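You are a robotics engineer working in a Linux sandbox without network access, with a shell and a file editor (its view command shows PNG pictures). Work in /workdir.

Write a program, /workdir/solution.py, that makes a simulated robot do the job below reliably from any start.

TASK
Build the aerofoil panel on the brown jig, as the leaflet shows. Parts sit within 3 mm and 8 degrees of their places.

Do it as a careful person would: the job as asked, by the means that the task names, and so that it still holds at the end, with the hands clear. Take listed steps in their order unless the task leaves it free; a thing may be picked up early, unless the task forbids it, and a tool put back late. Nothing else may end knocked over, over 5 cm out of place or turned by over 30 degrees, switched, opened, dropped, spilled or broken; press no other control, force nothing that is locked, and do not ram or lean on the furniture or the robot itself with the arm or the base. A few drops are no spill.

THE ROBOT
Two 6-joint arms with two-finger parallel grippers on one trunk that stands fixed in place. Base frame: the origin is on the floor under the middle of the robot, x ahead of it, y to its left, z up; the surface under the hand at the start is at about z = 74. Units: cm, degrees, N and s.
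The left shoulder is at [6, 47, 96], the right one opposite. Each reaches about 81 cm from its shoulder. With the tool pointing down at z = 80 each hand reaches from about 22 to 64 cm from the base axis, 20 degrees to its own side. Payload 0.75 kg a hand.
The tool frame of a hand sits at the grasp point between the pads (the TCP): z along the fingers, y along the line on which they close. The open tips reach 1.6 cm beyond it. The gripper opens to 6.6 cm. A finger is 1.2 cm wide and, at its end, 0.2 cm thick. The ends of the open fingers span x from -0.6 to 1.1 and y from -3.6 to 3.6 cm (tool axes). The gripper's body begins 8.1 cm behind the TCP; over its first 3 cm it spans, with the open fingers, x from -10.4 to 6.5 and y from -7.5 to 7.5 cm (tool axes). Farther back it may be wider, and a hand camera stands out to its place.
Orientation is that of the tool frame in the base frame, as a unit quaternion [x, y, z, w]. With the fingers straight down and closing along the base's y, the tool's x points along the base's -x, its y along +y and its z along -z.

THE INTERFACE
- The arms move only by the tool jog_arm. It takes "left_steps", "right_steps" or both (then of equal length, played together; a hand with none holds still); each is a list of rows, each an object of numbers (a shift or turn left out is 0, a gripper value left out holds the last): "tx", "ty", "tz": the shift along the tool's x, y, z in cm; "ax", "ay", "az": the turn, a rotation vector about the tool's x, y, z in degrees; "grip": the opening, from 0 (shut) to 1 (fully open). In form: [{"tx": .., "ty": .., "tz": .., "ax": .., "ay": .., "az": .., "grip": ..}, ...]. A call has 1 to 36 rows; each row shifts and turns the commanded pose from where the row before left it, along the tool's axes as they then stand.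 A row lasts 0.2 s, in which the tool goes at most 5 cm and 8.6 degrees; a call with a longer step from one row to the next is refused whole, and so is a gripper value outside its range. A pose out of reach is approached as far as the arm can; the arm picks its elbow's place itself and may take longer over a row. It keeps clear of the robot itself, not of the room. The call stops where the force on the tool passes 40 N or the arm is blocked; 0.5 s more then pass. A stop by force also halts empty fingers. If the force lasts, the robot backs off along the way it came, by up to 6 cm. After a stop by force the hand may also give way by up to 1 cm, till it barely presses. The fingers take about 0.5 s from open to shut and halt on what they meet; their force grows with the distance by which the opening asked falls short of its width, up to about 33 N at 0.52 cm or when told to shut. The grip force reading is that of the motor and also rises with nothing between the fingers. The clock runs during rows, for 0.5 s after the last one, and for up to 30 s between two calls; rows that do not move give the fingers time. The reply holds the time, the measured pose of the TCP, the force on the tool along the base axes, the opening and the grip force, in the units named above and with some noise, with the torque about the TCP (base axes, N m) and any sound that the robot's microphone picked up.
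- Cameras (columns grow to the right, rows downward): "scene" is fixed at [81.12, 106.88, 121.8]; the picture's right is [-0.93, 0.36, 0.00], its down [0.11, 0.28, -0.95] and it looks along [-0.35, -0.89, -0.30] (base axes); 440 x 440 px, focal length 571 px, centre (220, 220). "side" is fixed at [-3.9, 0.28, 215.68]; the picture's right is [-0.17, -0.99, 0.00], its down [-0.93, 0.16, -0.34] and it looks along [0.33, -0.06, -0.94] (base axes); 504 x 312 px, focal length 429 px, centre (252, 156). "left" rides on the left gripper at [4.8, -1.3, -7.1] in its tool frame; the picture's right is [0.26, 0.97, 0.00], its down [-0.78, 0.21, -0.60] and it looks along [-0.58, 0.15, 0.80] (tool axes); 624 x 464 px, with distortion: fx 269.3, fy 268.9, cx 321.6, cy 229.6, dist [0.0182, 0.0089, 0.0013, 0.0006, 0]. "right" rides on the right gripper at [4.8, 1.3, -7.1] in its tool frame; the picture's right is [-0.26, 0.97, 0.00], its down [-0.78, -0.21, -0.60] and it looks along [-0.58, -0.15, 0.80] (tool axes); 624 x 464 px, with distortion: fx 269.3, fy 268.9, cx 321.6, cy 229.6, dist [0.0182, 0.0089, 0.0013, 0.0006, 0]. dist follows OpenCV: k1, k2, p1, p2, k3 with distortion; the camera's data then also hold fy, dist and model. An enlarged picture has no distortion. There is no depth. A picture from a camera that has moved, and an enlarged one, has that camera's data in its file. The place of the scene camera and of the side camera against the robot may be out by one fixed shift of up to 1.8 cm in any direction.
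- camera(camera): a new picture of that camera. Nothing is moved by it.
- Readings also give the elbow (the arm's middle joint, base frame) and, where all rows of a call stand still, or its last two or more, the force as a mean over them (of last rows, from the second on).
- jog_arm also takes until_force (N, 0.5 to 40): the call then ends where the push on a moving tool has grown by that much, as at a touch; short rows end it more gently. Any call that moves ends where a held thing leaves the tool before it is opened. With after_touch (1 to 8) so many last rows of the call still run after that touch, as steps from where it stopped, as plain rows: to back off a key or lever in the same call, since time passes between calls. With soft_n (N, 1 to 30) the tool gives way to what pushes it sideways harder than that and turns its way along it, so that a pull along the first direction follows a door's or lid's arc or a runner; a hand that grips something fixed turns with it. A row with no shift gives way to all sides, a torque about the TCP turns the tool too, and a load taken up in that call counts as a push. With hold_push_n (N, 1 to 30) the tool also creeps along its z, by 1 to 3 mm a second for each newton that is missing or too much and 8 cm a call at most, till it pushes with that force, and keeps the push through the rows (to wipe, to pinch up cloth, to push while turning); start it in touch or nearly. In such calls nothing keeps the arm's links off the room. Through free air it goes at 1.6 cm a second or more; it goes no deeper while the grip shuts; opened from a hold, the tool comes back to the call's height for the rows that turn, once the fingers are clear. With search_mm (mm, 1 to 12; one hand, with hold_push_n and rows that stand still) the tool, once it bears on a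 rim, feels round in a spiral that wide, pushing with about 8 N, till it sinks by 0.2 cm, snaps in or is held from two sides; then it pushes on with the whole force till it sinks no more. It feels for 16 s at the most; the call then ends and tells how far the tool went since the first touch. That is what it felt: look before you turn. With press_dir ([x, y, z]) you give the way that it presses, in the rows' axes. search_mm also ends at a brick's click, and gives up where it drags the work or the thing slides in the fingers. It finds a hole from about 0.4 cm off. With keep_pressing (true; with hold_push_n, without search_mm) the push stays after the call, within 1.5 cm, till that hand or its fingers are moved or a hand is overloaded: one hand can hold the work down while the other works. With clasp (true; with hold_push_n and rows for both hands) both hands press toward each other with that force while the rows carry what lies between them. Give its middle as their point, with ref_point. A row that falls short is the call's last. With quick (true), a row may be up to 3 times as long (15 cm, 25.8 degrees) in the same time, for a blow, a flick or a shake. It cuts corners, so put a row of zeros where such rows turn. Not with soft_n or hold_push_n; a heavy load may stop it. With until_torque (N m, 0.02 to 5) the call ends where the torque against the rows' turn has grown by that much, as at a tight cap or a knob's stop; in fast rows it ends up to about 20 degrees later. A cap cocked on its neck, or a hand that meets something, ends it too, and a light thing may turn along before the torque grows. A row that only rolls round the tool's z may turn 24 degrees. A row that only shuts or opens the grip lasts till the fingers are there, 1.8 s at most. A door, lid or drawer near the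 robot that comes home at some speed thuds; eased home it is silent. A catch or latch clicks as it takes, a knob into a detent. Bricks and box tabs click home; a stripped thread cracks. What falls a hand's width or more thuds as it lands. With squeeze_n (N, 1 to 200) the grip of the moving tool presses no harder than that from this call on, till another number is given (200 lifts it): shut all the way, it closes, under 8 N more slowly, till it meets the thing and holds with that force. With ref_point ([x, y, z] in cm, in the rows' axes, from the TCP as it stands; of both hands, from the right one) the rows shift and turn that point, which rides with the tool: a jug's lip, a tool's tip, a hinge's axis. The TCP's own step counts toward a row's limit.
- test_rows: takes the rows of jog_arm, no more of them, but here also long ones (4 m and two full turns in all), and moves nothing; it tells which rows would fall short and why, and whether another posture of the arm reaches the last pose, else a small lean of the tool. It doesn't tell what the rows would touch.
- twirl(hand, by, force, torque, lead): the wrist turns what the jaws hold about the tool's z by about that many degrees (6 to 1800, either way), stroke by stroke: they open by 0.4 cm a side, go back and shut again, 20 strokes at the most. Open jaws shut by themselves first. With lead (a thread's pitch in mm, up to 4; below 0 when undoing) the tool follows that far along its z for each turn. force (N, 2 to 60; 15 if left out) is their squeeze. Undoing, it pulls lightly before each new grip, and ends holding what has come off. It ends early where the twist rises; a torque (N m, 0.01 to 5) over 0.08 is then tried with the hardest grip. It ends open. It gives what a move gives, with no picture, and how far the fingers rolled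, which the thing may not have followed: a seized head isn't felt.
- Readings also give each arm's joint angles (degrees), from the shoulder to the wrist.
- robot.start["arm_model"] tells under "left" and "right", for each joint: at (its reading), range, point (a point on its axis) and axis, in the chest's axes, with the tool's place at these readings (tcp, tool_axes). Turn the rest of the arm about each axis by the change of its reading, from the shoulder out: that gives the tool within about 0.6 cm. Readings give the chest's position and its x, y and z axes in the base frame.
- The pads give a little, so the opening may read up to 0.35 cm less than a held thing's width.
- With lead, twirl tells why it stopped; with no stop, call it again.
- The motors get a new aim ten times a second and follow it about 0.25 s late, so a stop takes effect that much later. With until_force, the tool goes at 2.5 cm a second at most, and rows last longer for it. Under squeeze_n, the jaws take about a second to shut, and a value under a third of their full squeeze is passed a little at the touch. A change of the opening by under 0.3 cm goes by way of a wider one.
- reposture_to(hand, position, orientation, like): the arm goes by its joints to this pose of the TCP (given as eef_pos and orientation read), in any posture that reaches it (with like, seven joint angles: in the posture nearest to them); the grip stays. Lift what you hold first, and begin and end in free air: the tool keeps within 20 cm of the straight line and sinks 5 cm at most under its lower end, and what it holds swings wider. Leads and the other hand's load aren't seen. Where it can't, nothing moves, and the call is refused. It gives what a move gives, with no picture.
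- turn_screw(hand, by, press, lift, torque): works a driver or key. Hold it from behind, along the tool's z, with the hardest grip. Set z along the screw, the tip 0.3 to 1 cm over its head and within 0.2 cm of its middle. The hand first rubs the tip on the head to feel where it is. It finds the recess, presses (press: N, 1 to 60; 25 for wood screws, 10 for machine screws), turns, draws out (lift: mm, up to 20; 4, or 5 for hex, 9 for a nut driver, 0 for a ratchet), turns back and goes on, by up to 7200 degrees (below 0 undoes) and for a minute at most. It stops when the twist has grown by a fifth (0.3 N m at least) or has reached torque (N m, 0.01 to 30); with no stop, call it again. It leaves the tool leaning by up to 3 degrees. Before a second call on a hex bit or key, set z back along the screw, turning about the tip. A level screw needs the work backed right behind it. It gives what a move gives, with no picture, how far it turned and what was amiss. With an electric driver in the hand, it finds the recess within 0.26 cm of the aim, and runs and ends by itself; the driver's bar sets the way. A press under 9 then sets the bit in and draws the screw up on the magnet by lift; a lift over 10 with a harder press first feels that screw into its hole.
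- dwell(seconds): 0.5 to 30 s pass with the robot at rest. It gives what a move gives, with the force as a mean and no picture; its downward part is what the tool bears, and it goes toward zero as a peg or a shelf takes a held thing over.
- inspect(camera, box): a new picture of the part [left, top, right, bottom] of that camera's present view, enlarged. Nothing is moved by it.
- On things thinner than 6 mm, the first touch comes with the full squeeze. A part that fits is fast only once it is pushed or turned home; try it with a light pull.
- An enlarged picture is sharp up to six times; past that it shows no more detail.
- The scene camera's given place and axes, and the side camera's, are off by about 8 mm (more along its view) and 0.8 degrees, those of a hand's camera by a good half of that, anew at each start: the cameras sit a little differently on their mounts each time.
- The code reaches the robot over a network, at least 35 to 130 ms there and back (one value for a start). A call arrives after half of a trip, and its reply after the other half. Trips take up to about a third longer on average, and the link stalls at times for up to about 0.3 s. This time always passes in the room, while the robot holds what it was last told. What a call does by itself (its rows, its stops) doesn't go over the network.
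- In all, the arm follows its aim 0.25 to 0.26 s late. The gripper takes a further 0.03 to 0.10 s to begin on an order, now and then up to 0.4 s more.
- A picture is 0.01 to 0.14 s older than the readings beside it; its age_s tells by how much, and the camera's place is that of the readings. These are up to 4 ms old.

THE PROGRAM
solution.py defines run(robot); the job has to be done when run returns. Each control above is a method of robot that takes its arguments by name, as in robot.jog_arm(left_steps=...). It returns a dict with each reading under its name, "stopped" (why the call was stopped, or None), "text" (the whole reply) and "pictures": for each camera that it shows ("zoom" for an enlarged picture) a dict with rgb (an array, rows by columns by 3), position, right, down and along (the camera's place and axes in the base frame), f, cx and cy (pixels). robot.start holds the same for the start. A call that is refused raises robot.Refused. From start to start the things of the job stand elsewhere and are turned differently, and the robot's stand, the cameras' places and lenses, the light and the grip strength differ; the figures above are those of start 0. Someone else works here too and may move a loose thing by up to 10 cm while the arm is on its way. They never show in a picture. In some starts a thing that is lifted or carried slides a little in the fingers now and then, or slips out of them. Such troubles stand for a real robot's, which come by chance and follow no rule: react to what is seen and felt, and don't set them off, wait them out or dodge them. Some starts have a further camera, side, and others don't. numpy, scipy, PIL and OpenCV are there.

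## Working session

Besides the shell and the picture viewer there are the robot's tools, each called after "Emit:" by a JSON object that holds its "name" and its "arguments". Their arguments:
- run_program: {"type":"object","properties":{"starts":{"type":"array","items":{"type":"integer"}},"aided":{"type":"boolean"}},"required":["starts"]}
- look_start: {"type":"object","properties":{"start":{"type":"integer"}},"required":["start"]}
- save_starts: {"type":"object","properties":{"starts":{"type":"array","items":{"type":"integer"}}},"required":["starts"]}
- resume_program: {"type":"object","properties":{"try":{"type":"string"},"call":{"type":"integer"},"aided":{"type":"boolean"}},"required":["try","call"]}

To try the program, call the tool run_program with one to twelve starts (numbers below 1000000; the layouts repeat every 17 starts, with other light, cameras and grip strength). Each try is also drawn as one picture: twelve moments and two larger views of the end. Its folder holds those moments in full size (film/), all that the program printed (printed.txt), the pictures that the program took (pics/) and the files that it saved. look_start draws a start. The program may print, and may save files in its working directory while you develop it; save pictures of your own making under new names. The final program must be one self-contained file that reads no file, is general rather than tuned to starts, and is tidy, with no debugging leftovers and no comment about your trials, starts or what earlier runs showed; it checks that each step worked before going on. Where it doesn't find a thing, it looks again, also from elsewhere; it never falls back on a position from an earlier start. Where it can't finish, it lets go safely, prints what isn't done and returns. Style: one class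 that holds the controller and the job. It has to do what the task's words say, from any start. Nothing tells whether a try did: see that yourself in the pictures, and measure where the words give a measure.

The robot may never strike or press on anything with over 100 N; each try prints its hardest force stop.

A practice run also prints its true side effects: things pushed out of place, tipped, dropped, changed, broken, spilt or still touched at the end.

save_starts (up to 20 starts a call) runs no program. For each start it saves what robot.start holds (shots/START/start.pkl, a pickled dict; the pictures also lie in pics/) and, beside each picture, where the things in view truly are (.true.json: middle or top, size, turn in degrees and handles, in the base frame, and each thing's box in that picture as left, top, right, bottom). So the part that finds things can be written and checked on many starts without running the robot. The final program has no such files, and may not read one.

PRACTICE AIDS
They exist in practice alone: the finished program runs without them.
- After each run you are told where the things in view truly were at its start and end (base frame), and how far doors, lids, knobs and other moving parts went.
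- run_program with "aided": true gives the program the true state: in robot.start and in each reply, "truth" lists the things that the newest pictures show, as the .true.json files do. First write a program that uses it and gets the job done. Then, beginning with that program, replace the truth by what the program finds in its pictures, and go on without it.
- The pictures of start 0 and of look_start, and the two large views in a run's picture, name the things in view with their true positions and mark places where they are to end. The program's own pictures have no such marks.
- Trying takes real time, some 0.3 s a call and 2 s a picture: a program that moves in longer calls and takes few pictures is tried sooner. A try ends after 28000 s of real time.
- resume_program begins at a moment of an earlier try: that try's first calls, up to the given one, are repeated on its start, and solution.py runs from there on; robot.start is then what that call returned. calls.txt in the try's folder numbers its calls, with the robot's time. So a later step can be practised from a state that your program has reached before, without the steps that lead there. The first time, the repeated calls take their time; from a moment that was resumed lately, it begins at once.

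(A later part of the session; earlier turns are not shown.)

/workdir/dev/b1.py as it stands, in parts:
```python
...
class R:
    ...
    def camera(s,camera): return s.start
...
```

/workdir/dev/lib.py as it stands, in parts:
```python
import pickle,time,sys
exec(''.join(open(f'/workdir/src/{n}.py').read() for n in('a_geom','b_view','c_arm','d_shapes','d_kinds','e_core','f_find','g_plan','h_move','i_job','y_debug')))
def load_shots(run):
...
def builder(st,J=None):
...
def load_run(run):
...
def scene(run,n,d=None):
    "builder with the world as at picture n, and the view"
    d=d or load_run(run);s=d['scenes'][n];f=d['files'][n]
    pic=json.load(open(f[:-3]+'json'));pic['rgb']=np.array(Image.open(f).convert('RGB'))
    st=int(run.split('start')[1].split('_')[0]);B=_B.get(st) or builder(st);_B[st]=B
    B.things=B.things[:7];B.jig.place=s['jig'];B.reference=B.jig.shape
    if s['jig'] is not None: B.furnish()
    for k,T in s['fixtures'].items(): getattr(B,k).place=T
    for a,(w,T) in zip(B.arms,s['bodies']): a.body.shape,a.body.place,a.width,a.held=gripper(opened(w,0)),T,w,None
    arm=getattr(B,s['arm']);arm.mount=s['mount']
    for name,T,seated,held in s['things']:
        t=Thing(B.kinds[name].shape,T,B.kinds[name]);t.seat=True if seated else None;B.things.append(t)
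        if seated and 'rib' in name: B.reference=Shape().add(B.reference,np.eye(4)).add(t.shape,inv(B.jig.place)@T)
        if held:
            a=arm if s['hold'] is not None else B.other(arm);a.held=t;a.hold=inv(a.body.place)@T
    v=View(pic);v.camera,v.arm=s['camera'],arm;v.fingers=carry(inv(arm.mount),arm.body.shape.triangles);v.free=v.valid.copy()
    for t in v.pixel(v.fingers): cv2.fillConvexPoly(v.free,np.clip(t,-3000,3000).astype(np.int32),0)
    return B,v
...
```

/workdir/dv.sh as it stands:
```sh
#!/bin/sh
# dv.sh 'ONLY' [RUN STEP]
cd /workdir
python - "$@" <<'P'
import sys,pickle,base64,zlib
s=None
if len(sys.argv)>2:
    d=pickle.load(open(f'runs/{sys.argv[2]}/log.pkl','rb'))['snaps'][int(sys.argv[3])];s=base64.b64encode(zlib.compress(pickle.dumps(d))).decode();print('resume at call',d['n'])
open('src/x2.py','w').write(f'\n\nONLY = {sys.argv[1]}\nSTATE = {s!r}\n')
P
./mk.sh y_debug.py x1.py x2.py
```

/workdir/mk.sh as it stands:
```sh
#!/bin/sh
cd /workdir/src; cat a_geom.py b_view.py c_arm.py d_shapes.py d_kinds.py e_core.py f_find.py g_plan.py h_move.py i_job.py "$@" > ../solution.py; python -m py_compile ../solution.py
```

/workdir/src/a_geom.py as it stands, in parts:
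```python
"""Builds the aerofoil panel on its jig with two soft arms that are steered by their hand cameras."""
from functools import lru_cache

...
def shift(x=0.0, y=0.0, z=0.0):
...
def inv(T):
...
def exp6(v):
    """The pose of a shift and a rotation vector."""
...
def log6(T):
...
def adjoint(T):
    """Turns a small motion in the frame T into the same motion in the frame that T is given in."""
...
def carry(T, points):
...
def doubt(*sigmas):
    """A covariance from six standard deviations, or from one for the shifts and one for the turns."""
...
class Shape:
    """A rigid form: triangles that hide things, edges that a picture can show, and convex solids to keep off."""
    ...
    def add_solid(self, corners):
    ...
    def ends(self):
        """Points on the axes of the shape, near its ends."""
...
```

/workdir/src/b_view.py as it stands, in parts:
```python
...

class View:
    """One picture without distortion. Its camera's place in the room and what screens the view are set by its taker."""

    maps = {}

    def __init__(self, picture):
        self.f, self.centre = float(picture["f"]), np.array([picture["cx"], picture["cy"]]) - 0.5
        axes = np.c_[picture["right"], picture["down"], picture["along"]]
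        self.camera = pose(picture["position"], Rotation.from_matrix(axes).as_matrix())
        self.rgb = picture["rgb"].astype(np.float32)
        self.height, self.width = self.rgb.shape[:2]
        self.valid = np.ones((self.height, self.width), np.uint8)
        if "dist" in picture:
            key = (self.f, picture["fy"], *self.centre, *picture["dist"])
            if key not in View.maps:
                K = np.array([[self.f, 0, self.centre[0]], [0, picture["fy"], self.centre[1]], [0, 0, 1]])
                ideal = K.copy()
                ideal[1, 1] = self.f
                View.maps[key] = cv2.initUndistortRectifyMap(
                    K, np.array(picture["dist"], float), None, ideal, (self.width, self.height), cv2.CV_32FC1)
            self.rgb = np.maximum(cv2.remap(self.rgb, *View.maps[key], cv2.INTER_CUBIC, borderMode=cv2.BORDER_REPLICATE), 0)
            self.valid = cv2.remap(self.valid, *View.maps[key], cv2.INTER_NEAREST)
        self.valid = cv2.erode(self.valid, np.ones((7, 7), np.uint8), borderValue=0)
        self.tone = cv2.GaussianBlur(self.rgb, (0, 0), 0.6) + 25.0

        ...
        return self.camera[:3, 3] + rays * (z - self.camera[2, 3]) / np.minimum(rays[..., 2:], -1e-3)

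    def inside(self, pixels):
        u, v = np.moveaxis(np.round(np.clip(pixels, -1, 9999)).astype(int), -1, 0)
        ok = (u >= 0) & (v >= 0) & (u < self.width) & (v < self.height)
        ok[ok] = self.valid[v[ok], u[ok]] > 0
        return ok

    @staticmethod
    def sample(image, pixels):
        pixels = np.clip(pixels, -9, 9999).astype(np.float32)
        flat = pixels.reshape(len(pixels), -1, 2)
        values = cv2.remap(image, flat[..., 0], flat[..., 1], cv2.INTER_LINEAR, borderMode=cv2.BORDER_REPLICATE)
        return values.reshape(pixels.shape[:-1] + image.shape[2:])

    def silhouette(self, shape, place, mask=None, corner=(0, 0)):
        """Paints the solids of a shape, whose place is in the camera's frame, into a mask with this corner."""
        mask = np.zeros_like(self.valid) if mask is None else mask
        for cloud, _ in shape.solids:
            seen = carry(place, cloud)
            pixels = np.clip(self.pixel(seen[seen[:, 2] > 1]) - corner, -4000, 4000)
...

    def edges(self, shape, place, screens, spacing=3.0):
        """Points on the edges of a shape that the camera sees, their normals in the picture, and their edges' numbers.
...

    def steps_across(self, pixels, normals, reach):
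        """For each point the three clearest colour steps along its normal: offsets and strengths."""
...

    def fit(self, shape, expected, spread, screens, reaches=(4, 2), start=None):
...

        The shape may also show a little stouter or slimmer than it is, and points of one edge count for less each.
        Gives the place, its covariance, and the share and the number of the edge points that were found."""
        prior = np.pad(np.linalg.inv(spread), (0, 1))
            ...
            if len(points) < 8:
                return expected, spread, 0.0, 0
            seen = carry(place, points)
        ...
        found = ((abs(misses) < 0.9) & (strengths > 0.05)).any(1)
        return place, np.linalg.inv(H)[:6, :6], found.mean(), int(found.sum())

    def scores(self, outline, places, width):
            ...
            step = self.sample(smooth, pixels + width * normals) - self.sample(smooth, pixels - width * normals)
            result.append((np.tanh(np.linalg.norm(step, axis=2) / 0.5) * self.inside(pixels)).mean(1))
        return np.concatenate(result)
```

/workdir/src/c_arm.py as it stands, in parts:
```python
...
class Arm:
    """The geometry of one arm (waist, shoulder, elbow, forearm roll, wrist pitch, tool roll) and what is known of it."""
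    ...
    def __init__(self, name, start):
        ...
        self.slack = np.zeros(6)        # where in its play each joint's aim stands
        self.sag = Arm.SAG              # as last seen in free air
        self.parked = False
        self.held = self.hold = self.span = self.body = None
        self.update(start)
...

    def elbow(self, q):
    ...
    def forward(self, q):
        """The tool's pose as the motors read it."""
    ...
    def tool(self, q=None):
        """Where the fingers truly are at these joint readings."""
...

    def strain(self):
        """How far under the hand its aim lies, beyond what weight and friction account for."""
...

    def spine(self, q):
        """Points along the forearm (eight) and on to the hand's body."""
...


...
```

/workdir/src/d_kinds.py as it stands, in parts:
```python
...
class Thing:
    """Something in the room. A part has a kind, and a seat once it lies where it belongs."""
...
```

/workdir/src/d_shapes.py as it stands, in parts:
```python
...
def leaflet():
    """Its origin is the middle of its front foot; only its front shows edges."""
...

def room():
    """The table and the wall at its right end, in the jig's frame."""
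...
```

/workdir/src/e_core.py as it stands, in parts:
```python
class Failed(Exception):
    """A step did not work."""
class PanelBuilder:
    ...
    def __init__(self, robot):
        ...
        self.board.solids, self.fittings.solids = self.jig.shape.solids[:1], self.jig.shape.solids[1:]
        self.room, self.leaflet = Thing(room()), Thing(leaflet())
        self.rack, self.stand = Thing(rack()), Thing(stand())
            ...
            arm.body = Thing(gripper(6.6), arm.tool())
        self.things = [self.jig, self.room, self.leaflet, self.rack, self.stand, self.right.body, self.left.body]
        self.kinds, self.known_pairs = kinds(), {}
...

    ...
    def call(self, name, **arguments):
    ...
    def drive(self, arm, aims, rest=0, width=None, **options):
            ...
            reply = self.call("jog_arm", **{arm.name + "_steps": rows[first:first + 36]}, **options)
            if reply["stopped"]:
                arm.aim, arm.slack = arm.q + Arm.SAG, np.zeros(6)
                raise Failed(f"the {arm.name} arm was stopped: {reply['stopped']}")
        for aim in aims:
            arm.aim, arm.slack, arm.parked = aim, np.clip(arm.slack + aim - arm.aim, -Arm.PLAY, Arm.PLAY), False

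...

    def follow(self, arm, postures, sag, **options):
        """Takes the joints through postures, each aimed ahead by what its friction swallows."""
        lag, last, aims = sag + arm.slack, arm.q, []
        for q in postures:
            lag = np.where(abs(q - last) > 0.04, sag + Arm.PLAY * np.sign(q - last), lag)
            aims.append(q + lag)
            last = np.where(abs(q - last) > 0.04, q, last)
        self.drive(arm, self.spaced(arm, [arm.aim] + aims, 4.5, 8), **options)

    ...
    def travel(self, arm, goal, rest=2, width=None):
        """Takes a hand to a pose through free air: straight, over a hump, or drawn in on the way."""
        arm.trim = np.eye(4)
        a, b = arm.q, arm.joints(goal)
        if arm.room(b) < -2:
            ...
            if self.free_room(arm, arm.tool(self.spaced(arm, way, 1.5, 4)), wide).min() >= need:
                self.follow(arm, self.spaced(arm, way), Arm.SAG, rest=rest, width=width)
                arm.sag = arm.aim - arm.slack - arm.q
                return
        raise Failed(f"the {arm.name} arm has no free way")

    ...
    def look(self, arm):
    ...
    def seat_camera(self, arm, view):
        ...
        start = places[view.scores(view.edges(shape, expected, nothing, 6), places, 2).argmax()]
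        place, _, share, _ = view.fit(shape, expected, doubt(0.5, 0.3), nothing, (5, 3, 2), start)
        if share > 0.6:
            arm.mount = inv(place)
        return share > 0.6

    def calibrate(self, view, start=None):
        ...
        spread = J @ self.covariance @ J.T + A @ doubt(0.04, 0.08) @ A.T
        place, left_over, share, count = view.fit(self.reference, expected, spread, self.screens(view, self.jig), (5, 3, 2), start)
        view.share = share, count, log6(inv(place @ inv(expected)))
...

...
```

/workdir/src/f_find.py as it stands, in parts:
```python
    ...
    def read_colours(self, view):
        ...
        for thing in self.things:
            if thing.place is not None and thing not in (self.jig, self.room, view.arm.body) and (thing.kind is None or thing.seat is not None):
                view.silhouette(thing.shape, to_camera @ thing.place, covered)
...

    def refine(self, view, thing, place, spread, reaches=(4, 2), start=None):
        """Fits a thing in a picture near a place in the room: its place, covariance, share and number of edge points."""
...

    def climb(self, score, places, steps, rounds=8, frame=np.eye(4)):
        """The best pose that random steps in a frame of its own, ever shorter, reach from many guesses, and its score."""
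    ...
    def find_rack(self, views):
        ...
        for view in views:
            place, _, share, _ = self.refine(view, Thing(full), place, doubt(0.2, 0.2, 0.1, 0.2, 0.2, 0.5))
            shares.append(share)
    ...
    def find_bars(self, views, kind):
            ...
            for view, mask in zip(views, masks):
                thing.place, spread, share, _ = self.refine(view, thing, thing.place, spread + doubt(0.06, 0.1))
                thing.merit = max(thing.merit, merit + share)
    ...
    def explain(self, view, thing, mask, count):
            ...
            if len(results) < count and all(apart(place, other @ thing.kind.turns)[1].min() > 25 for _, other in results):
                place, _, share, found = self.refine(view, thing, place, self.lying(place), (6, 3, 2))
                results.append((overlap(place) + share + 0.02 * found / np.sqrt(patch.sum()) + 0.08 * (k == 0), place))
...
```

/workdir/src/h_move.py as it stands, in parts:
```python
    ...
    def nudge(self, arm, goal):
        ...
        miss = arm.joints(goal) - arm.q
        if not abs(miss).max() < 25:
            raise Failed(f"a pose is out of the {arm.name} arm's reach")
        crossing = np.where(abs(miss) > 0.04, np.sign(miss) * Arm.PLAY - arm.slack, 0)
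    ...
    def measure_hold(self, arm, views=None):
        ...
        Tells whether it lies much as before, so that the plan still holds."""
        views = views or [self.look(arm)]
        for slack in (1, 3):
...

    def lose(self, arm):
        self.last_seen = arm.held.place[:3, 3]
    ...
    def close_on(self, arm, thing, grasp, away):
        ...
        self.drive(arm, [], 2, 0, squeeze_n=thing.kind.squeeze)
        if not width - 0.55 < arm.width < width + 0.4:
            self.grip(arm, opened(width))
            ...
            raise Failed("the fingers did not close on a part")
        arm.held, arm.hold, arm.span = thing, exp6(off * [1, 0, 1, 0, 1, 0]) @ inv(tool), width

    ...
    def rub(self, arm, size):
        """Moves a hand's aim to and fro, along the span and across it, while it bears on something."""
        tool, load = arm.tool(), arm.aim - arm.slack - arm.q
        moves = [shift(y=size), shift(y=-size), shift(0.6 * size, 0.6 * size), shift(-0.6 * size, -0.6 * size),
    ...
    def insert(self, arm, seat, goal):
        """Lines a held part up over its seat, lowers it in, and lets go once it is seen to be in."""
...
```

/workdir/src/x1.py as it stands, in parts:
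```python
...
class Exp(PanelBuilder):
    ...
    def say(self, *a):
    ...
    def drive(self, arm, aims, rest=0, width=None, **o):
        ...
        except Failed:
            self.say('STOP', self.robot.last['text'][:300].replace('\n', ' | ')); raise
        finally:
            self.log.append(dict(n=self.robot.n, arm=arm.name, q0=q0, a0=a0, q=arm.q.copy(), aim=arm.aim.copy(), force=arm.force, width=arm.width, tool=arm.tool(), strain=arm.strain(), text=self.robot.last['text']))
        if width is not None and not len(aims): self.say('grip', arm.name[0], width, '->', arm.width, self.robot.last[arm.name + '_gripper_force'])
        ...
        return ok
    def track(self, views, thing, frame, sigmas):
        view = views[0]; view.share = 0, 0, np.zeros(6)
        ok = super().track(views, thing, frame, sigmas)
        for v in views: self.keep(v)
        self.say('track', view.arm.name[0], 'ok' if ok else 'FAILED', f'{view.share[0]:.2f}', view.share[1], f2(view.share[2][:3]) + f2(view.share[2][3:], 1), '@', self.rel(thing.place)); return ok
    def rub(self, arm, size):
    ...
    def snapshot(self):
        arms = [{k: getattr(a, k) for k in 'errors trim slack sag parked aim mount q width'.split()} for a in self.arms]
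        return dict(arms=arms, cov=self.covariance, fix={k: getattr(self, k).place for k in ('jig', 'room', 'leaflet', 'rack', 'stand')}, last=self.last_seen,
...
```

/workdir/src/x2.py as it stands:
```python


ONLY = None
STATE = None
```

View /workdir/tmp/m.png

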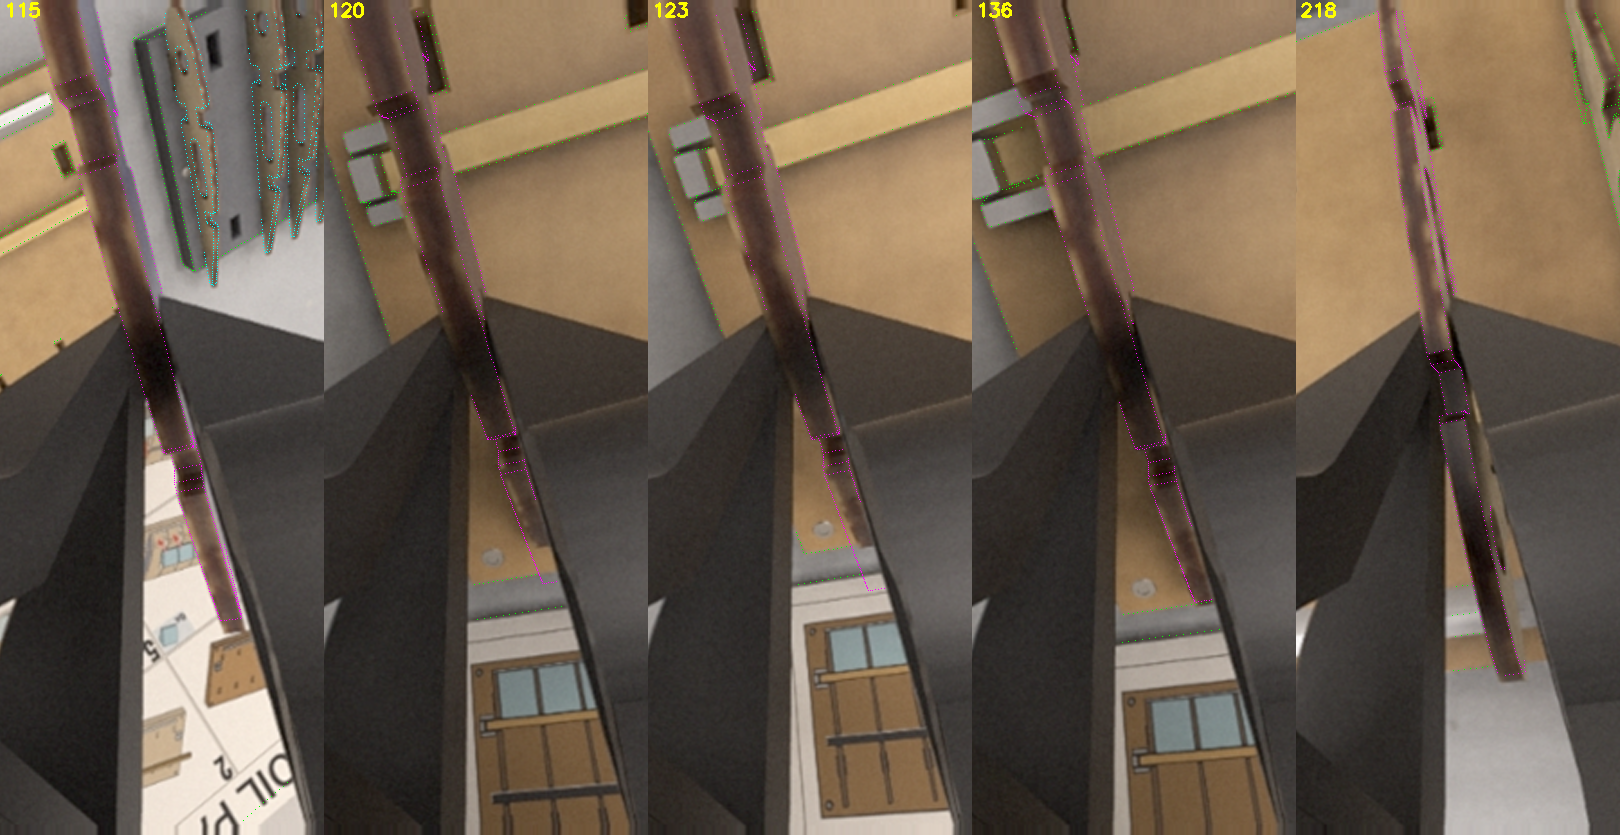

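```bash
cd /workdir; cat > dev/ed.py <<'P'
def sub(f,a,b,n=1):
    s=open(f'/workdir/src/{f}.py').read();assert s.count(a)>=1,(f,a);assert n==0 or s.count(a)==1,('many',f,a);open(f'/workdir/src/{f}.py','w').write(s.replace(a,b))
def between(f,a,b,new):
    "replace from a up to (not including) b"
    s=open(f'/workdir/src/{f}.py').read();assert s.count(a)==1,(f,a,s.count(a));i=s.index(a);j=len(s) if b is None else s.index(b,i+1);open(f'/workdir/src/{f}.py','w').write(s[:i]+new+s[j:])
P
cd dev; python - <<'P'
from ed import *
sub('b_view','''    def steps_across(''','''    @staticmethod
    def rarity(normals):
        """Weights for edge points, so that the few that run across count as much as the many that run along."""
        bins = (np.arctan2(*normals.T) % np.pi / np.pi * 12).astype(int) % 12
        counts = np.bincount(bins, minlength=12)
        weights = 1 / (8 + counts + np.roll(counts, 1) + np.roll(counts, -1))[bins]
        return weights / weights.sum()

    def steps_across(''')
sub('b_view','''        Gives the place, its covariance, and the share and the number of the edge points that were found."""''','''        Gives the place, its covariance, and the share (plain and by rarity) and the number of the points that were found."""''')
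sub('b_view','return expected, spread, 0.0, 0','return Fit(expected, spread, 0.0, 0.0, 0)')
sub('b_view','''        return place, np.linalg.inv(H)[:6, :6], found.mean(), int(found.sum())''','''        quality = (np.exp(-(misses / 0.9) ** 2) * np.clip(strengths / 0.1, 0, 1) ** 2).max(1) @ self.rarity(normals)
        return Fit(place, np.linalg.inv(H)[:6, :6], found.mean(), quality, int(found.sum()))''')
sub('b_view','class View:','''Fit = namedtuple("Fit", "place spread share quality count")


class View:''')
sub('a_geom','from functools','from collections import namedtuple\nfrom functools')
sub('b_view','* self.inside(pixels)).mean(1))','* self.inside(pixels)) @ self.rarity(normals))')
sub('e_core','''        place, _, share, _ = view.fit(shape, expected, doubt(0.5, 0.3), nothing, (5, 3, 2), start)
        if share > 0.6:
            arm.mount = inv(place)
        return share > 0.6''','''        fit = view.fit(shape, expected, doubt(0.5, 0.3), nothing, (5, 3, 2), start)
        if fit.share > 0.6:
            arm.mount = inv(fit.place)
        return fit.share > 0.6''')
sub('e_core','place, left_over, share, count = view','place, left_over, share, _, count = view')
between('f_find','    def refine(','    def climb(','''    def refine(self, view, thing, place, spread, reaches=(4, 2)):
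        """Fits a thing in a picture near a place in the room."""
        fit = view.fit(thing.shape, inv(view.camera) @ place, spread, self.screens(view, thing), reaches)
        return fit._replace(place=view.camera @ fit.place)

''')
sub('f_find','place, _, share, _ = self.refine','place, _, share, _, _ = self.refine')
sub('f_find','spread, share, _ = self.refine','spread, share, _, _ = self.refine')
sub('f_find','place, _, share, found = self.refine','place, _, share, _, found = self.refine')
between('f_find','    def track(','    @staticmethod\n    def contrast','''    def track(self, views, thing, frame, *leeways):
        """Finds a thing near its known place, from which it may be off in a frame by the first leeway, or, less likely,
        by a later one. Tells whether it is there."""
        expected, frame = thing.place, inv(thing.place) @ frame
        sights = [(view, inv(view.camera), self.screens(view, thing)) for view in views]
        outlines = [view.edges(thing.shape, to_camera @ expected, screens, 5) for view, to_camera, screens in sights]
        if min(len(outline[0]) for outline in outlines) < 6:
            return False

        def cost(places, sigmas):
            return 0.004 * ((log6(inv(expected @ frame) @ places @ frame) / sigmas) ** 2).sum(-1)

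        def score(places, sigmas):
            return np.mean([view.scores(outline, inv(view.camera) @ places, 1.5)
                            for view, outline in zip(views, outlines)], 0) - cost(places, sigmas)

        def fitted(start, sigmas, handicap):
            place, spread, fits = expected, adjoint(frame) @ doubt(*sigmas) @ adjoint(frame).T, []
            for view, to_camera, screens in sights:
                fits.append(view.fit(thing.shape, to_camera @ place, spread, screens, (4, 3, 2), to_camera @ start))
                place = start = view.camera @ fits[-1].place
                spread = fits[-1].spread
            return np.mean([fit.quality for fit in fits]) - cost(place, sigmas) - handicap, np.mean([fit.share for fit in fits]), place

        results = [fitted(expected, leeways[0], 0)]
        for k, sigmas in enumerate(np.array(leeways)):
            guesses = expected @ frame @ exp6(self.random.normal(size=(1500 + 3000 * k, 6)) * sigmas * 1.3) @ inv(frame)
            scores = score(guesses, sigmas)
            for _ in range(1 + 3 * k):
                close = np.linalg.norm(log6(inv(guesses[scores.argmax()] @ frame) @ guesses @ frame) / leeways[0] * (sigmas > leeways[0]), axis=1) < 1.5
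                start = self.climb(lambda places: score(places, sigmas), guesses[close], np.array(leeways[0]) / 2, 2, frame)[0]
                results.append(fitted(start, sigmas, 0.02 + 0.04 * k))
                scores[close] = -np.inf
        quality, share, place = max(results, key=lambda result: result[0])
        views[0].share = share, quality, log6(inv(expected @ frame) @ place @ frame)
        if share > 0.5:
            thing.place = place
        return share > 0.5

''')
sub('x1',"""f'{view.share[0]:.2f}', view.share[1], f2(view.share[2][:3]) + f2""","""f2(view.share[:2]), f2(view.share[2][:3]) + f2""")
P
cat > h1.py <<'P'
from lib import *
run=sys.argv[1];d=load_run(run);rng=np.random.default_rng(1);N=int(sys.argv[4]);tot=[];t0=time.time();cnt=0
L=[.25,.04,.25,.7,4,.7],[.7,.04,.7,.7,13,.7]
for n in sorted(d['scenes']):
    s=d['scenes'][n]
    if not int(sys.argv[2])<=n<=int(sys.argv[3]) or s['hold'] is None: continue
    B,v=scene(run,n,d);a=v.arm;tool=v.camera@inv(a.mount);F=tool@shift(.24,0,1.2)
    a.held.place=tool@s['hold']
    ok=B.track([v],a.held,F,*L);T=a.held.place;sh=v.share;out=''
    for k in range(N):
        e=rng.uniform(-1,1,6)*[.8,0,.8,0,18,0];a.held.place=F@exp6(e)@inv(F)@T
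        ok2=B.track([v],a.held,F,*L);err=abs(carry(a.held.place,a.held.shape.ends())-carry(T,a.held.shape.ends())).max();tot.append(err)
        out+=f' {err:.2f}'+('' if err<.25 else f'({v.share[0]:.2f},{v.share[1]:.2f})');cnt+=1
    print(n,a.held.kind.name[:3],ok,np.array(sh[:2]),sh[2][[0,2,4]],'|',out)
print(np.mean(np.array(tot)<.25),(time.time()-t0)/max(1,cnt))
P
python h1.py 021_start0 60 330 4
```

```text
64 spr True [0.8  0.78] [-0.01 -0.14  0.11] |  1.16(0.73,0.58) 0.37(0.80,0.76) 0.50(0.81,0.75) 0.48(0.82,0.81)
69 spr True [0.81 0.75] [-0.    0.03 -3.91] |  0.79(0.79,0.70) 0.16 0.72(0.81,0.76) 0.65(0.76,0.75)
73 spr True [0.82 0.8 ] [ 0.01  0.01 -0.13] |  1.31(0.67,0.57) 0.70(0.81,0.73) 0.54(0.85,0.75) 0.45(0.81,0.58)
85 spr True [0.89 0.88] [-0.   -0.   -0.18] |  0.53(0.91,0.84) 0.32(0.91,0.83) 0.56(0.92,0.84) 0.41(0.88,0.79)
102 end True [0.88 0.8 ] [-0.03  0.12  1.13] |  0.38(0.89,0.76) 0.10 0.04 0.04
104 end True [0.88 0.79] [-0.01  0.03  0.51] |  0.02 0.87(0.80,0.53) 0.29(0.87,0.66) 0.01
115 end True [0.83 0.76] [ 0.02 -0.03 -1.05] |  0.01 0.00 0.00 0.00
120 end True [0.83 0.62] [-0.   -0.15 16.49] |  0.01 0.01 0.01 0.00
123 end True [0.81 0.6 ] [ 0.07 -0.62 10.92] |  0.02 0.02 0.02 0.02
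125 end True [0.78 0.57] [ 0.06 -0.77 13.64] |  0.08 0.07 0.07 0.07
136 end True [0.68 0.47] [ 0.23 -0.48  3.58] |  0.74(0.75,0.60) 0.74(0.75,0.60) 0.74(0.74,0.60) 0.74(0.74,0.62)
153 ply True [0.95 0.75] [ 0.05 -0.05 -0.07] |  0.05 0.05 0.04 0.03
155 ply True [0.92 0.79] [-0.   -0.07  0.27] |  4.05(0.56,0.45) 4.12(0.64,0.45) 0.04 0.02
169 ply True [0.93 0.73] [ 0.14 -0.49  0.99] |  0.08 0.02 0.01 0.01
172 ply True [0.88 0.71] [0.03 0.09 2.94] |  0.02 0.24 0.02 0.24
173 ply True [0.9  0.71] [0.02 0.16 2.18] |  0.23 0.23 0.23 0.58(0.90,0.66)
183 ply True [0.87 0.7 ] [ 0.02  0.07 -0.17] |  0.08 0.02 0.12 0.01
200 ply True [0.89 0.75] [0.   0.2  0.13] |  0.01 0.01 0.02 0.02
202 ply True [0.9  0.73] [ 0.05 -0.07 -1.59] |  0.01 0.01 0.01 0.01
215 ply True [0.89 0.64] [ 0.11 -0.52 -1.32] |  0.00 0.00 0.00 0.01
218 ply True [0.78 0.72] [ 0.04 -0.25 -0.32] |  0.01 0.01 0.00 0.01
220 ply True [0.8  0.74] [ 0.05 -0.12 -0.66] |  0.00 0.00 0.01 0.00
227 ply True [0.79 0.66] [ 0.03 -0.08 -0.48] |  0.00 0.00 0.00 0.00
231 ply True [0.81 0.71] [ 0.04 -0.08 -0.41] |  0.00 0.00 0.00 0.13
248 ply True [0.91 0.78] [ 0.03 -0.06 -0.16] |  0.07 0.18 0.04 0.03
250 ply True [0.9  0.81] [-0.02  0.03 -0.7 ] |  0.19 0.06 0.07 0.04
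251 ply True [0.91 0.83] [0.01 0.   0.5 ] |  0.21 0.02 0.02 0.01
253 ply True [0.94 0.86] [0.   0.03 0.69] |  0.03 0.23 0.03 0.06
264 ply True [0.78 0.65] [0.02 0.01 0.11] |  0.01 0.00 0.00 0.00
267 ply True [0.75 0.66] [ 0.09 -0.25 -1.06] |  0.00 0.00 0.10 0.00
268 ply True [0.72 0.52] [-0.08 -0.33 -3.31] |  0.72(0.78,0.59) 0.72(0.77,0.58) 0.72(0.77,0.62) 0.72(0.77,0.62)
278 ply True [0.77 0.58] [ 0.22 -0.87 -0.82] |  0.00 0.00 0.00 0.00
280 ply True [0.7  0.48] [-0.3  -0.4  -1.07] |  1.06(0.80,0.66) 0.36(0.69,0.47) 1.06(0.78,0.66) 0.35(0.71,0.50)
282 ply True [0.67 0.46] [ 0.24 -0.06 -2.61] |  0.92(0.68,0.40) 1.85(0.78,0.58) 0.44(0.61,0.42) 1.07(0.76,0.43)
284 ply True [0.69 0.49] [ 0.03 -1.2   3.09] |  0.77(0.83,0.60) 0.76(0.83,0.63) 0.76(0.83,0.60) 0.77(0.82,0.62)
287 ply True [0.78 0.53] [ 0.26 -1.18 -4.45] |  0.47(0.81,0.66) 0.47(0.82,0.67) 0.47(0.81,0.67) 0.47(0.81,0.69)
289 ply True [0.76 0.52] [ 0.04 -0.96 -3.48] |  1.01(0.80,0.63) 0.43(0.81,0.58) 0.01 0.82(0.78,0.63)
300 ply True [0.74 0.59] [ 0.26 -1.23 -0.48] |  0.00 0.01 0.01 0.01
312 ply True [0.9  0.77] [-0.01 -0.12 -0.46] |  0.02 0.22 0.03 0.01
315 ply True [0.89 0.72] [ 0.02 -0.08  0.92] |  0.15 0.01 0.01 0.30(0.90,0.69)
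316 ply True [0.89 0.72] [ 0.03 -0.07  1.65] |  0.06 0.02 0.01 0.01
323 ply True [0.87 0.69] [ 0.02 -0.05  0.46] |  0.20 0.00 0.00 0.01
328 ply True [0.84 0.73] [-0.01 -0.07 -0.33] |  0.01 0.00 0.01 0.02
0.7151162790697675 0.6763788725054541
```

```bash
cd /workdir/dev; python - <<'P'
from ed import *
sub('d_shapes','''def room():''','''def trunk():
    """The slab that the arms stand on, in the base frame."""
    return Shape().add_solid([(x, y, z) for x in (-20, 17.5) for y in (-70, 70) for z in (60, 84)])


def room():''')
sub('e_core','''self.room, self.leaflet = Thing(room()), Thing(leaflet())''','''self.room, self.trunk, self.leaflet = Thing(room()), Thing(trunk(), np.eye(4)), Thing(leaflet())''')
sub('e_core','self.room, self.leaflet, self.rack, self.stand, self.right','self.room, self.trunk, self.leaflet, self.rack, self.stand, self.right')
sub('f_find','thing not in (self.jig, self.room, view.arm.body)','thing not in (self.jig, self.room, self.trunk, view.arm.body)')
sub('e_core','''            if reply["stopped"]:
                arm.aim, arm.slack = arm.q + Arm.SAG, np.zeros(6)
                raise Failed(f"the {arm.name} arm was stopped: {reply['stopped']}")
''','''            if reply["stopped"] or "out of reach" in reply["text"]:
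                arm.aim, arm.slack, arm.adrift, arm.parked = arm.q + arm.droop(arm.q), np.zeros(6), True, False
                raise Failed(f"the {arm.name} arm did not finish a move: {reply['stopped'] or 'out of reach'}")
''')
sub('e_core','''    @staticmethod
    def spaced(''','''    def pin(self, arm):
        """Rows only shift the aim; where it is in doubt, this sets it outright, a little above the hand."""
        arm.aim, arm.slack = arm.q + arm.droop(arm.q) - [0, 1.5, 0, 0, 0, 0], -Arm.PLAY * [0, 1, 0, 0, 0, 0]
        tool = arm.forward(arm.aim)
        self.call("reposture_to", hand=arm.name, position=tool[:3, 3].tolist(), like=np.insert(arm.aim * arm.signs, 2, 0).tolist(),
                  orientation=Rotation.from_matrix(tool[:3, :3]).as_quat().tolist())
        arm.adrift = False

    @staticmethod
    def spaced(''')
sub('e_core','''    def follow(self, arm, postures, sag, **options):
        """Takes the joints through postures, each aimed ahead by what its friction swallows."""
        lag, last, aims = sag + arm.slack, arm.q, []
        for q in postures:
            lag = np.where(abs(q - last) > 0.04, sag + Arm.PLAY * np.sign(q - last), lag)
            aims.append(q + lag)
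''','''    def follow(self, arm, postures, load, **options):
        """Takes the joints through postures, each aimed ahead by what its weight, a load and its friction swallow."""
        slack, last, aims = arm.slack, arm.q, []
        for q in postures:
            slack = np.where(abs(q - last) > 0.04, Arm.PLAY * np.sign(q - last), slack)
            aims.append(q + arm.droop(q) + load + slack)
''')
sub('e_core','''        arm.trim = np.eye(4)
        a, b''','''        if arm.adrift:
            self.pin(arm)
        arm.trim = np.eye(4)
        a, b''')
sub('e_core','''Arm.SAG, rest=rest, width=width)
                arm.sag = arm.aim - arm.slack - arm.q''','''0, rest=rest, width=width)
                arm.sag = arm.load()''')
sub('h_move','''        arm.sag = arm.aim - arm.slack - arm.q
''','''        arm.sag = arm.load()
''')
sub('h_move','''tool, load = arm.tool(), arm.aim - arm.slack - arm.q''','''tool, load = arm.tool(), arm.load()''')
sub('h_move','''        if not abs(miss).max() < 25:
            raise Failed(f"a pose is out of the {arm.name} arm's reach")''','''        if not abs(miss).max() < 20 or abs(arm.load()).max() > 6:
            raise Failed(f"the {arm.name} arm does not get to a pose")''')
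between('c_arm','    SAG = ','\n    def __init__','''    PLAY = np.array([0.33, 0.8, 0.35, 0.12, 0.12, 0.12])    # how far friction keeps a moving joint behind its aim
''')
sub('c_arm','''        self.sag = Arm.SAG              # as last seen in free air
        self.parked = False
        self.held = self.hold = self.span = self.body = None''','''        self.sag = np.zeros(6)          # the load as last seen in free air
        self.adrift, self.parked = True, False
        self.held = self.hold = self.anchor = self.span = self.body = None''')
between('c_arm','    def strain(','    def spine','''    def droop(self, q):
        """How far the aim has to stand off each joint for it to bear the arm's weight."""
        return np.array([0, -0.9, -0.7, 0, 0, 0])

    def load(self):
        """How far the aim stands off each joint beyond what weight and friction account for."""
        return self.aim - self.slack - self.droop(self.q) - self.q

    def strain(self):
        """How far under the hand its aim lies because it bears on something."""
        return self.forward(self.q)[2, 3] - self.forward(self.q + self.load() - self.sag)[2, 3]

    def grips(self, width):
        return max(width - 0.55, 0.4 * width) < self.width < width + 0.4

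''')
between('h_move','        views = views or [self.look(arm)]','    def lose(','''        if not arm.grips(arm.span):
            self.lose(arm)
            raise Failed("a part is no longer in the fingers")
        views, pads = views or [self.look(arm)], shift(0.24, 0, 1.2)
        arm.held.place = arm.tool() @ arm.anchor
        if not self.track(views, arm.held, arm.tool() @ pads, [0.25, 0.04, 0.25, 0.7, 4, 0.7], [0.7, 0.04, 0.7, 0.7, 13, 0.7]):
            raise Failed("a held part does not show")
        arm.hold = inv(arm.tool()) @ arm.held.place
        slide = log6(inv(pads) @ arm.hold @ inv(arm.anchor) @ pads) * [1, 0, 1, 0, 1, 0]
        if np.linalg.norm(slide[:3]) < 0.45 and abs(slide[4]) < 7:
            return True
        arm.anchor = pads @ exp6(slide) @ inv(pads) @ arm.anchor
        return False

''')
sub('h_move','if not width - 0.55 < arm.width < width + 0.4:','if not arm.grips(width):')
sub('h_move','''        arm.held, arm.hold, arm.span = thing, exp6(off * [1, 0, 1, 0, 1, 0]) @ inv(tool), width''','''        arm.held, arm.span = thing, width
        arm.hold = arm.anchor = exp6(off * [1, 0, 1, 0, 1, 0]) @ inv(tool)''')
sub('x1',"'errors trim slack sag parked aim mount q width'","'errors trim slack sag parked adrift aim mount q width'")
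sub('x1',"aim=arm.aim.copy(), force","aim=arm.aim.copy(), slack=arm.slack.copy(), rest=rest, rows=len(aims), held=arm.held is not None, adrift=arm.adrift, force")
sub('x1',"self.say('STOP', self.robot.last['text'][:300].replace('\\n', ' | ')); raise","self.say('STOP', [s for s in self.robot.last['text'].split('\\n') if 'reach' in s or 'stop' in s or 'heard' in s]); raise")
P
sed -i 's/B.things\[:7\]/B.things[:8]/' lib.py; cd ..; grep -n SAG src/[a-i]_*.py; ./dv.sh None
```

```text
(no output)
```

Emit:
{"name": "run_program", "arguments": {"starts": [0]}}

```text
start 0: the program ran to its end; ended at 120 s after 67 calls; force stops 0; side effects: wg spar top is still touched; picture: runs/023_start0/film.png
truly, at the start (base frame, cm): plywood rib middle [48.0, 34.1, 76.3], turned -90.0 degrees; plywood rib middle [48.0, 31.5, 76.3], turned -90.0 degrees; end rib middle [48.0, 28.9, 76.3], turned -90.0 degrees; plywood rib middle [48.0, 26.3, 76.3], turned -90.0 degrees; plywood rib middle [48.0, 23.7, 76.3], turned -90.0 degrees; plywood rib middle [48.0, 21.1, 76.3], turned -90.0 degrees; end rib middle [48.0, 18.5, 76.3], turned -90.0 degrees; plywood rib middle [48.0, 15.9, 76.3], turned -90.0 degrees; spruce spar middle [26.0, -8.5, 74.4], turned -88.0 degrees; spruce spar middle [35.1, -8.0, 75.6], turned -90.0 degrees; carbon tube middle [32.2, -8.0, 75.6], turned -90.0 degrees; foam nose block middle [58.3, -56.4, 75.3], turned -106.0 degrees; foam nose block middle [71.0, -41.4, 75.3], turned 154.0 degrees; foam nose block middle [33.4, -57.6, 75.3], turned 123.0 degrees; foam nose block middle [57.2, -36.3, 75.3], turned 99.0 degrees; foam nose block middle [42.7, -57.1, 75.3], turned 92.0 degrees
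truly, at the end (base frame, cm): plywood rib middle [48.0, 34.1, 76.3], turned -90.0 degrees; plywood rib middle [48.0, 31.5, 76.3], turned -90.0 degrees; end rib middle [48.0, 28.9, 76.3], turned -90.0 degrees; plywood rib middle [48.0, 26.3, 76.3], turned -90.0 degrees; plywood rib middle [48.0, 23.7, 76.3], turned -90.0 degrees; plywood rib middle [48.0, 21.1, 76.3], turned -90.0 degrees; end rib middle [48.0, 18.5, 76.3], turned -90.0 degrees; plywood rib middle [48.0, 15.9, 76.3], turned -90.0 degrees; spruce spar middle [26.0, -8.5, 74.4], turned -88.0 degrees; spruce spar middle [34.9, -7.8, 80.9], turned -90.0 degrees; carbon tube middle [32.2, -8.0, 75.6], turned -90.0 degrees; foam nose block middle [58.3, -56.4, 75.3], turned -106.0 degrees; foam nose block middle [71.0, -41.4, 75.3], turned 154.0 degrees; foam nose block middle [33.4, -57.6, 75.3], turned 123.0 degrees; foam nose block middle [57.2, -36.3, 75.3], turned 99.0 degrees; foam nose block middle [42.7, -57.1, 75.3], turned 92.0 degrees
Traceback (most recent call last):
  File "solution.py", line 1842, in run
    ok = B.fill(seat); out += f' {k}:{B.robot.n - n}' + ('' if ok else '!')
  File "solution.py", line 1696, in fill
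    move(*arguments)
    ~~~~^^^^^^^^^^^^
  File "solution.py", line 1823, in f
    try: return getattr(PanelBuilder, name)(self, *a)
                ~~~~~~~~~~~~~~~~~~~~~~~~~~~^^^^^^^^^^
  File "solution.py", line 1523, in pick
    self.measure_hold(arm)
    ~~~~~~~~~~~~~~~~~^^^^^
  File "solution.py", line 1476, in measure_hold
    if not self.track(views, arm.held, arm.tool() @ pads, [0.25, 0.04, 0.25, 0.7, 4, 0.7], [0.7, 0.04, 0.7, 0.7, 13, 0.7]):
           ~~~~~~~~~~^^^^^^^^^^^^^^^^^^^^^^^^^^^^^^^^^^^^^^^^^^^^^^^^^^^^^^^^^^^^^^^^^^^^^^^^^^^^^^^^^^^^^^^^^^^^^^^^^^^^^
TypeError: Exp.track() takes 5 positional arguments but 6 were given
jig [49.8 -7.9]  cpu 6
```

```bash
cd /workdir/dev; python - <<'P'
from ed import *
sub('x1','def track(self, views, thing, frame, sigmas):','def track(self, views, thing, frame, *sigmas):')
sub('x1','super().track(views, thing, frame, sigmas)','super().track(views, thing, frame, *sigmas)')
P
cat > sag.py <<'P'
from lib import *
B=builder(0);rows=[l for r in sys.argv[1:] for l in load_run(r)['log'] if l['rest']>=2 and l['rows']>3 and not l['adrift']]
Y=[];X=[]
for l in rows:
    a=getattr(B,l['arm']);q=l['q'];Y.append(l['aim']-l['slack']-q)
    qs=q+np.r_[np.zeros((1,6)),np.eye(6)*.01];T=a.forward(qs)
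    P=np.stack([a.elbow(qs)[:,2,3],T[:,2,3]-a.hand*T[:,2,2],T[:,2,3]-10*T[:,2,2]],1)
    X.append(np.degrees((P[1:]-P[0])/.01))
X=np.array(X);Y=np.array(Y);S=np.array([l['slack'] for l in rows]);print(len(Y),Y.mean(0),Y.std(0))
for j in range(6):
    for cols in ([2],[0,1,2]):
        A=np.c_[X[:,j,cols],S[:,j]/Arm.PLAY[j]];c=np.linalg.lstsq(A,Y[:,j],rcond=None)[0];print(j,np.round(c,4).tolist(),(Y[:,j]-A@c).std().round(3),end='   ')
    print()
P
python sag.py 023_start0
```

```text
25 [ 0.02 -1.2  -0.48  0.01 -0.13 -0.01] [0.17 0.44 0.41 0.2  0.32 0.27]
0 [0.0, -0.0854] 0.142   0 [0.0, 0.0, 0.0, -0.0854] 0.142   
1 [0.024, -0.1811] 0.259   1 [0.0171, 0.0145, 0.0027, -0.1553] 0.251   
2 [0.0162, -0.0016] 0.401   2 [0.0, 0.0066, 0.0099, -0.0006] 0.401   
3 [0.0992, -0.09] 0.101   3 [0.0, -315509092.357, 0.0987, -0.0894] 0.101   
4 [0.0689, -0.0583] 0.32   4 [0.0, 1394022335.1658, 0.0752, -0.0479] 0.316   
5 [0.0, 0.2066] 0.173   5 [0.0, 0.0, 0.0, 0.2066] 0.173   
```

```bash
cd /workdir/dev; python - <<'P'
from ed import *
sub('c_arm','''        return np.array([0, -0.9, -0.7, 0, 0, 0])''','''        heights = (self.forward(q + np.r_[np.zeros((1, 6)), np.eye(6)]) @ shift(z=-10))[:, 2, 3]
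        return (heights[1:] - heights[0]) * [0, 1.38, 0.93, 5.7, 4, 0]''')
P
cd ..; ./dv.sh None
```

```text
(no output)
```

Emit:
{"name": "run_program", "arguments": {"starts": [0]}}

```text
start 0: the program ran to its end; ended at 1003 s after 650 calls; force stops 0; side effects: none; picture: runs/024_start0/film.png
truly, at the start (base frame, cm): plywood rib middle [48.0, 34.1, 76.3], turned -90.0 degrees; plywood rib middle [48.0, 31.5, 76.3], turned -90.0 degrees; end rib middle [48.0, 28.9, 76.3], turned -90.0 degrees; plywood rib middle [48.0, 26.3, 76.3], turned -90.0 degrees; plywood rib middle [48.0, 23.7, 76.3], turned -90.0 degrees; plywood rib middle [48.0, 21.1, 76.3], turned -90.0 degrees; end rib middle [48.0, 18.5, 76.3], turned -90.0 degrees; plywood rib middle [48.0, 15.9, 76.3], turned -90.0 degrees; spruce spar middle [26.0, -8.5, 74.4], turned -88.0 degrees; spruce spar middle [35.1, -8.0, 75.6], turned -90.0 degrees; carbon tube middle [32.2, -8.0, 75.6], turned -90.0 degrees; foam nose block middle [58.3, -56.4, 75.3], turned -106.0 degrees; foam nose block middle [71.0, -41.4, 75.3], turned 154.0 degrees; foam nose block middle [33.4, -57.6, 75.3], turned 123.0 degrees; foam nose block middle [57.2, -36.3, 75.3], turned 99.0 degrees; foam nose block middle [42.7, -57.1, 75.3], turned 92.0 degrees
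truly, at the end (base frame, cm): plywood rib middle [49.5, -14.9, 76.5], turned -90.0 degrees; plywood rib middle [49.5, -10.3, 76.5], turned -90.0 degrees; end rib middle [49.5, 8.2, 76.5], turned -90.0 degrees; plywood rib middle [49.5, 3.5, 76.5], turned -90.0 degrees; plywood rib middle [49.5, -1.1, 76.5], turned -90.0 degrees; plywood rib middle [49.5, -5.7, 76.5], turned -90.0 degrees; end rib middle [49.5, -24.2, 76.5], turned -90.0 degrees; plywood rib middle [49.5, -19.5, 76.5], turned -90.0 degrees; spruce spar middle [26.0, -8.5, 74.4], turned -88.0 degrees; spruce spar middle [46.0, -7.9, 76.2], turned 90.0 degrees; carbon tube middle [32.2, -8.0, 75.6], turned -90.0 degrees; foam nose block middle [43.3, 5.8, 77.1], turned -90.0 degrees; foam nose block middle [43.2, 1.2, 77.1], turned -90.0 degrees; foam nose block middle [43.1, -3.3, 77.1], turned -90.0 degrees; foam nose block middle [43.1, -17.2, 77.1], turned -90.0 degrees; foam nose block middle [43.2, -12.6, 77.1], turned -90.0 degrees
there is no way to bring a servo to its place
there is no way to bring a servo to its place
there is no way to bring a servo to its place
there is no way to bring a servo to its place
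there is no way to bring a servo to its place
there is no way to bring a servo to its place
there is no way to bring a servo to its place
there is no way to bring a servo to its place
jig [49.8 -7.9]  0:36 1:45 2:47 3:44 4:44 5:31 6:31 7:30 8:31 9:31 10:26 11:32 12:31 13:32 14:46 15:34 16:20! cpu 75
```

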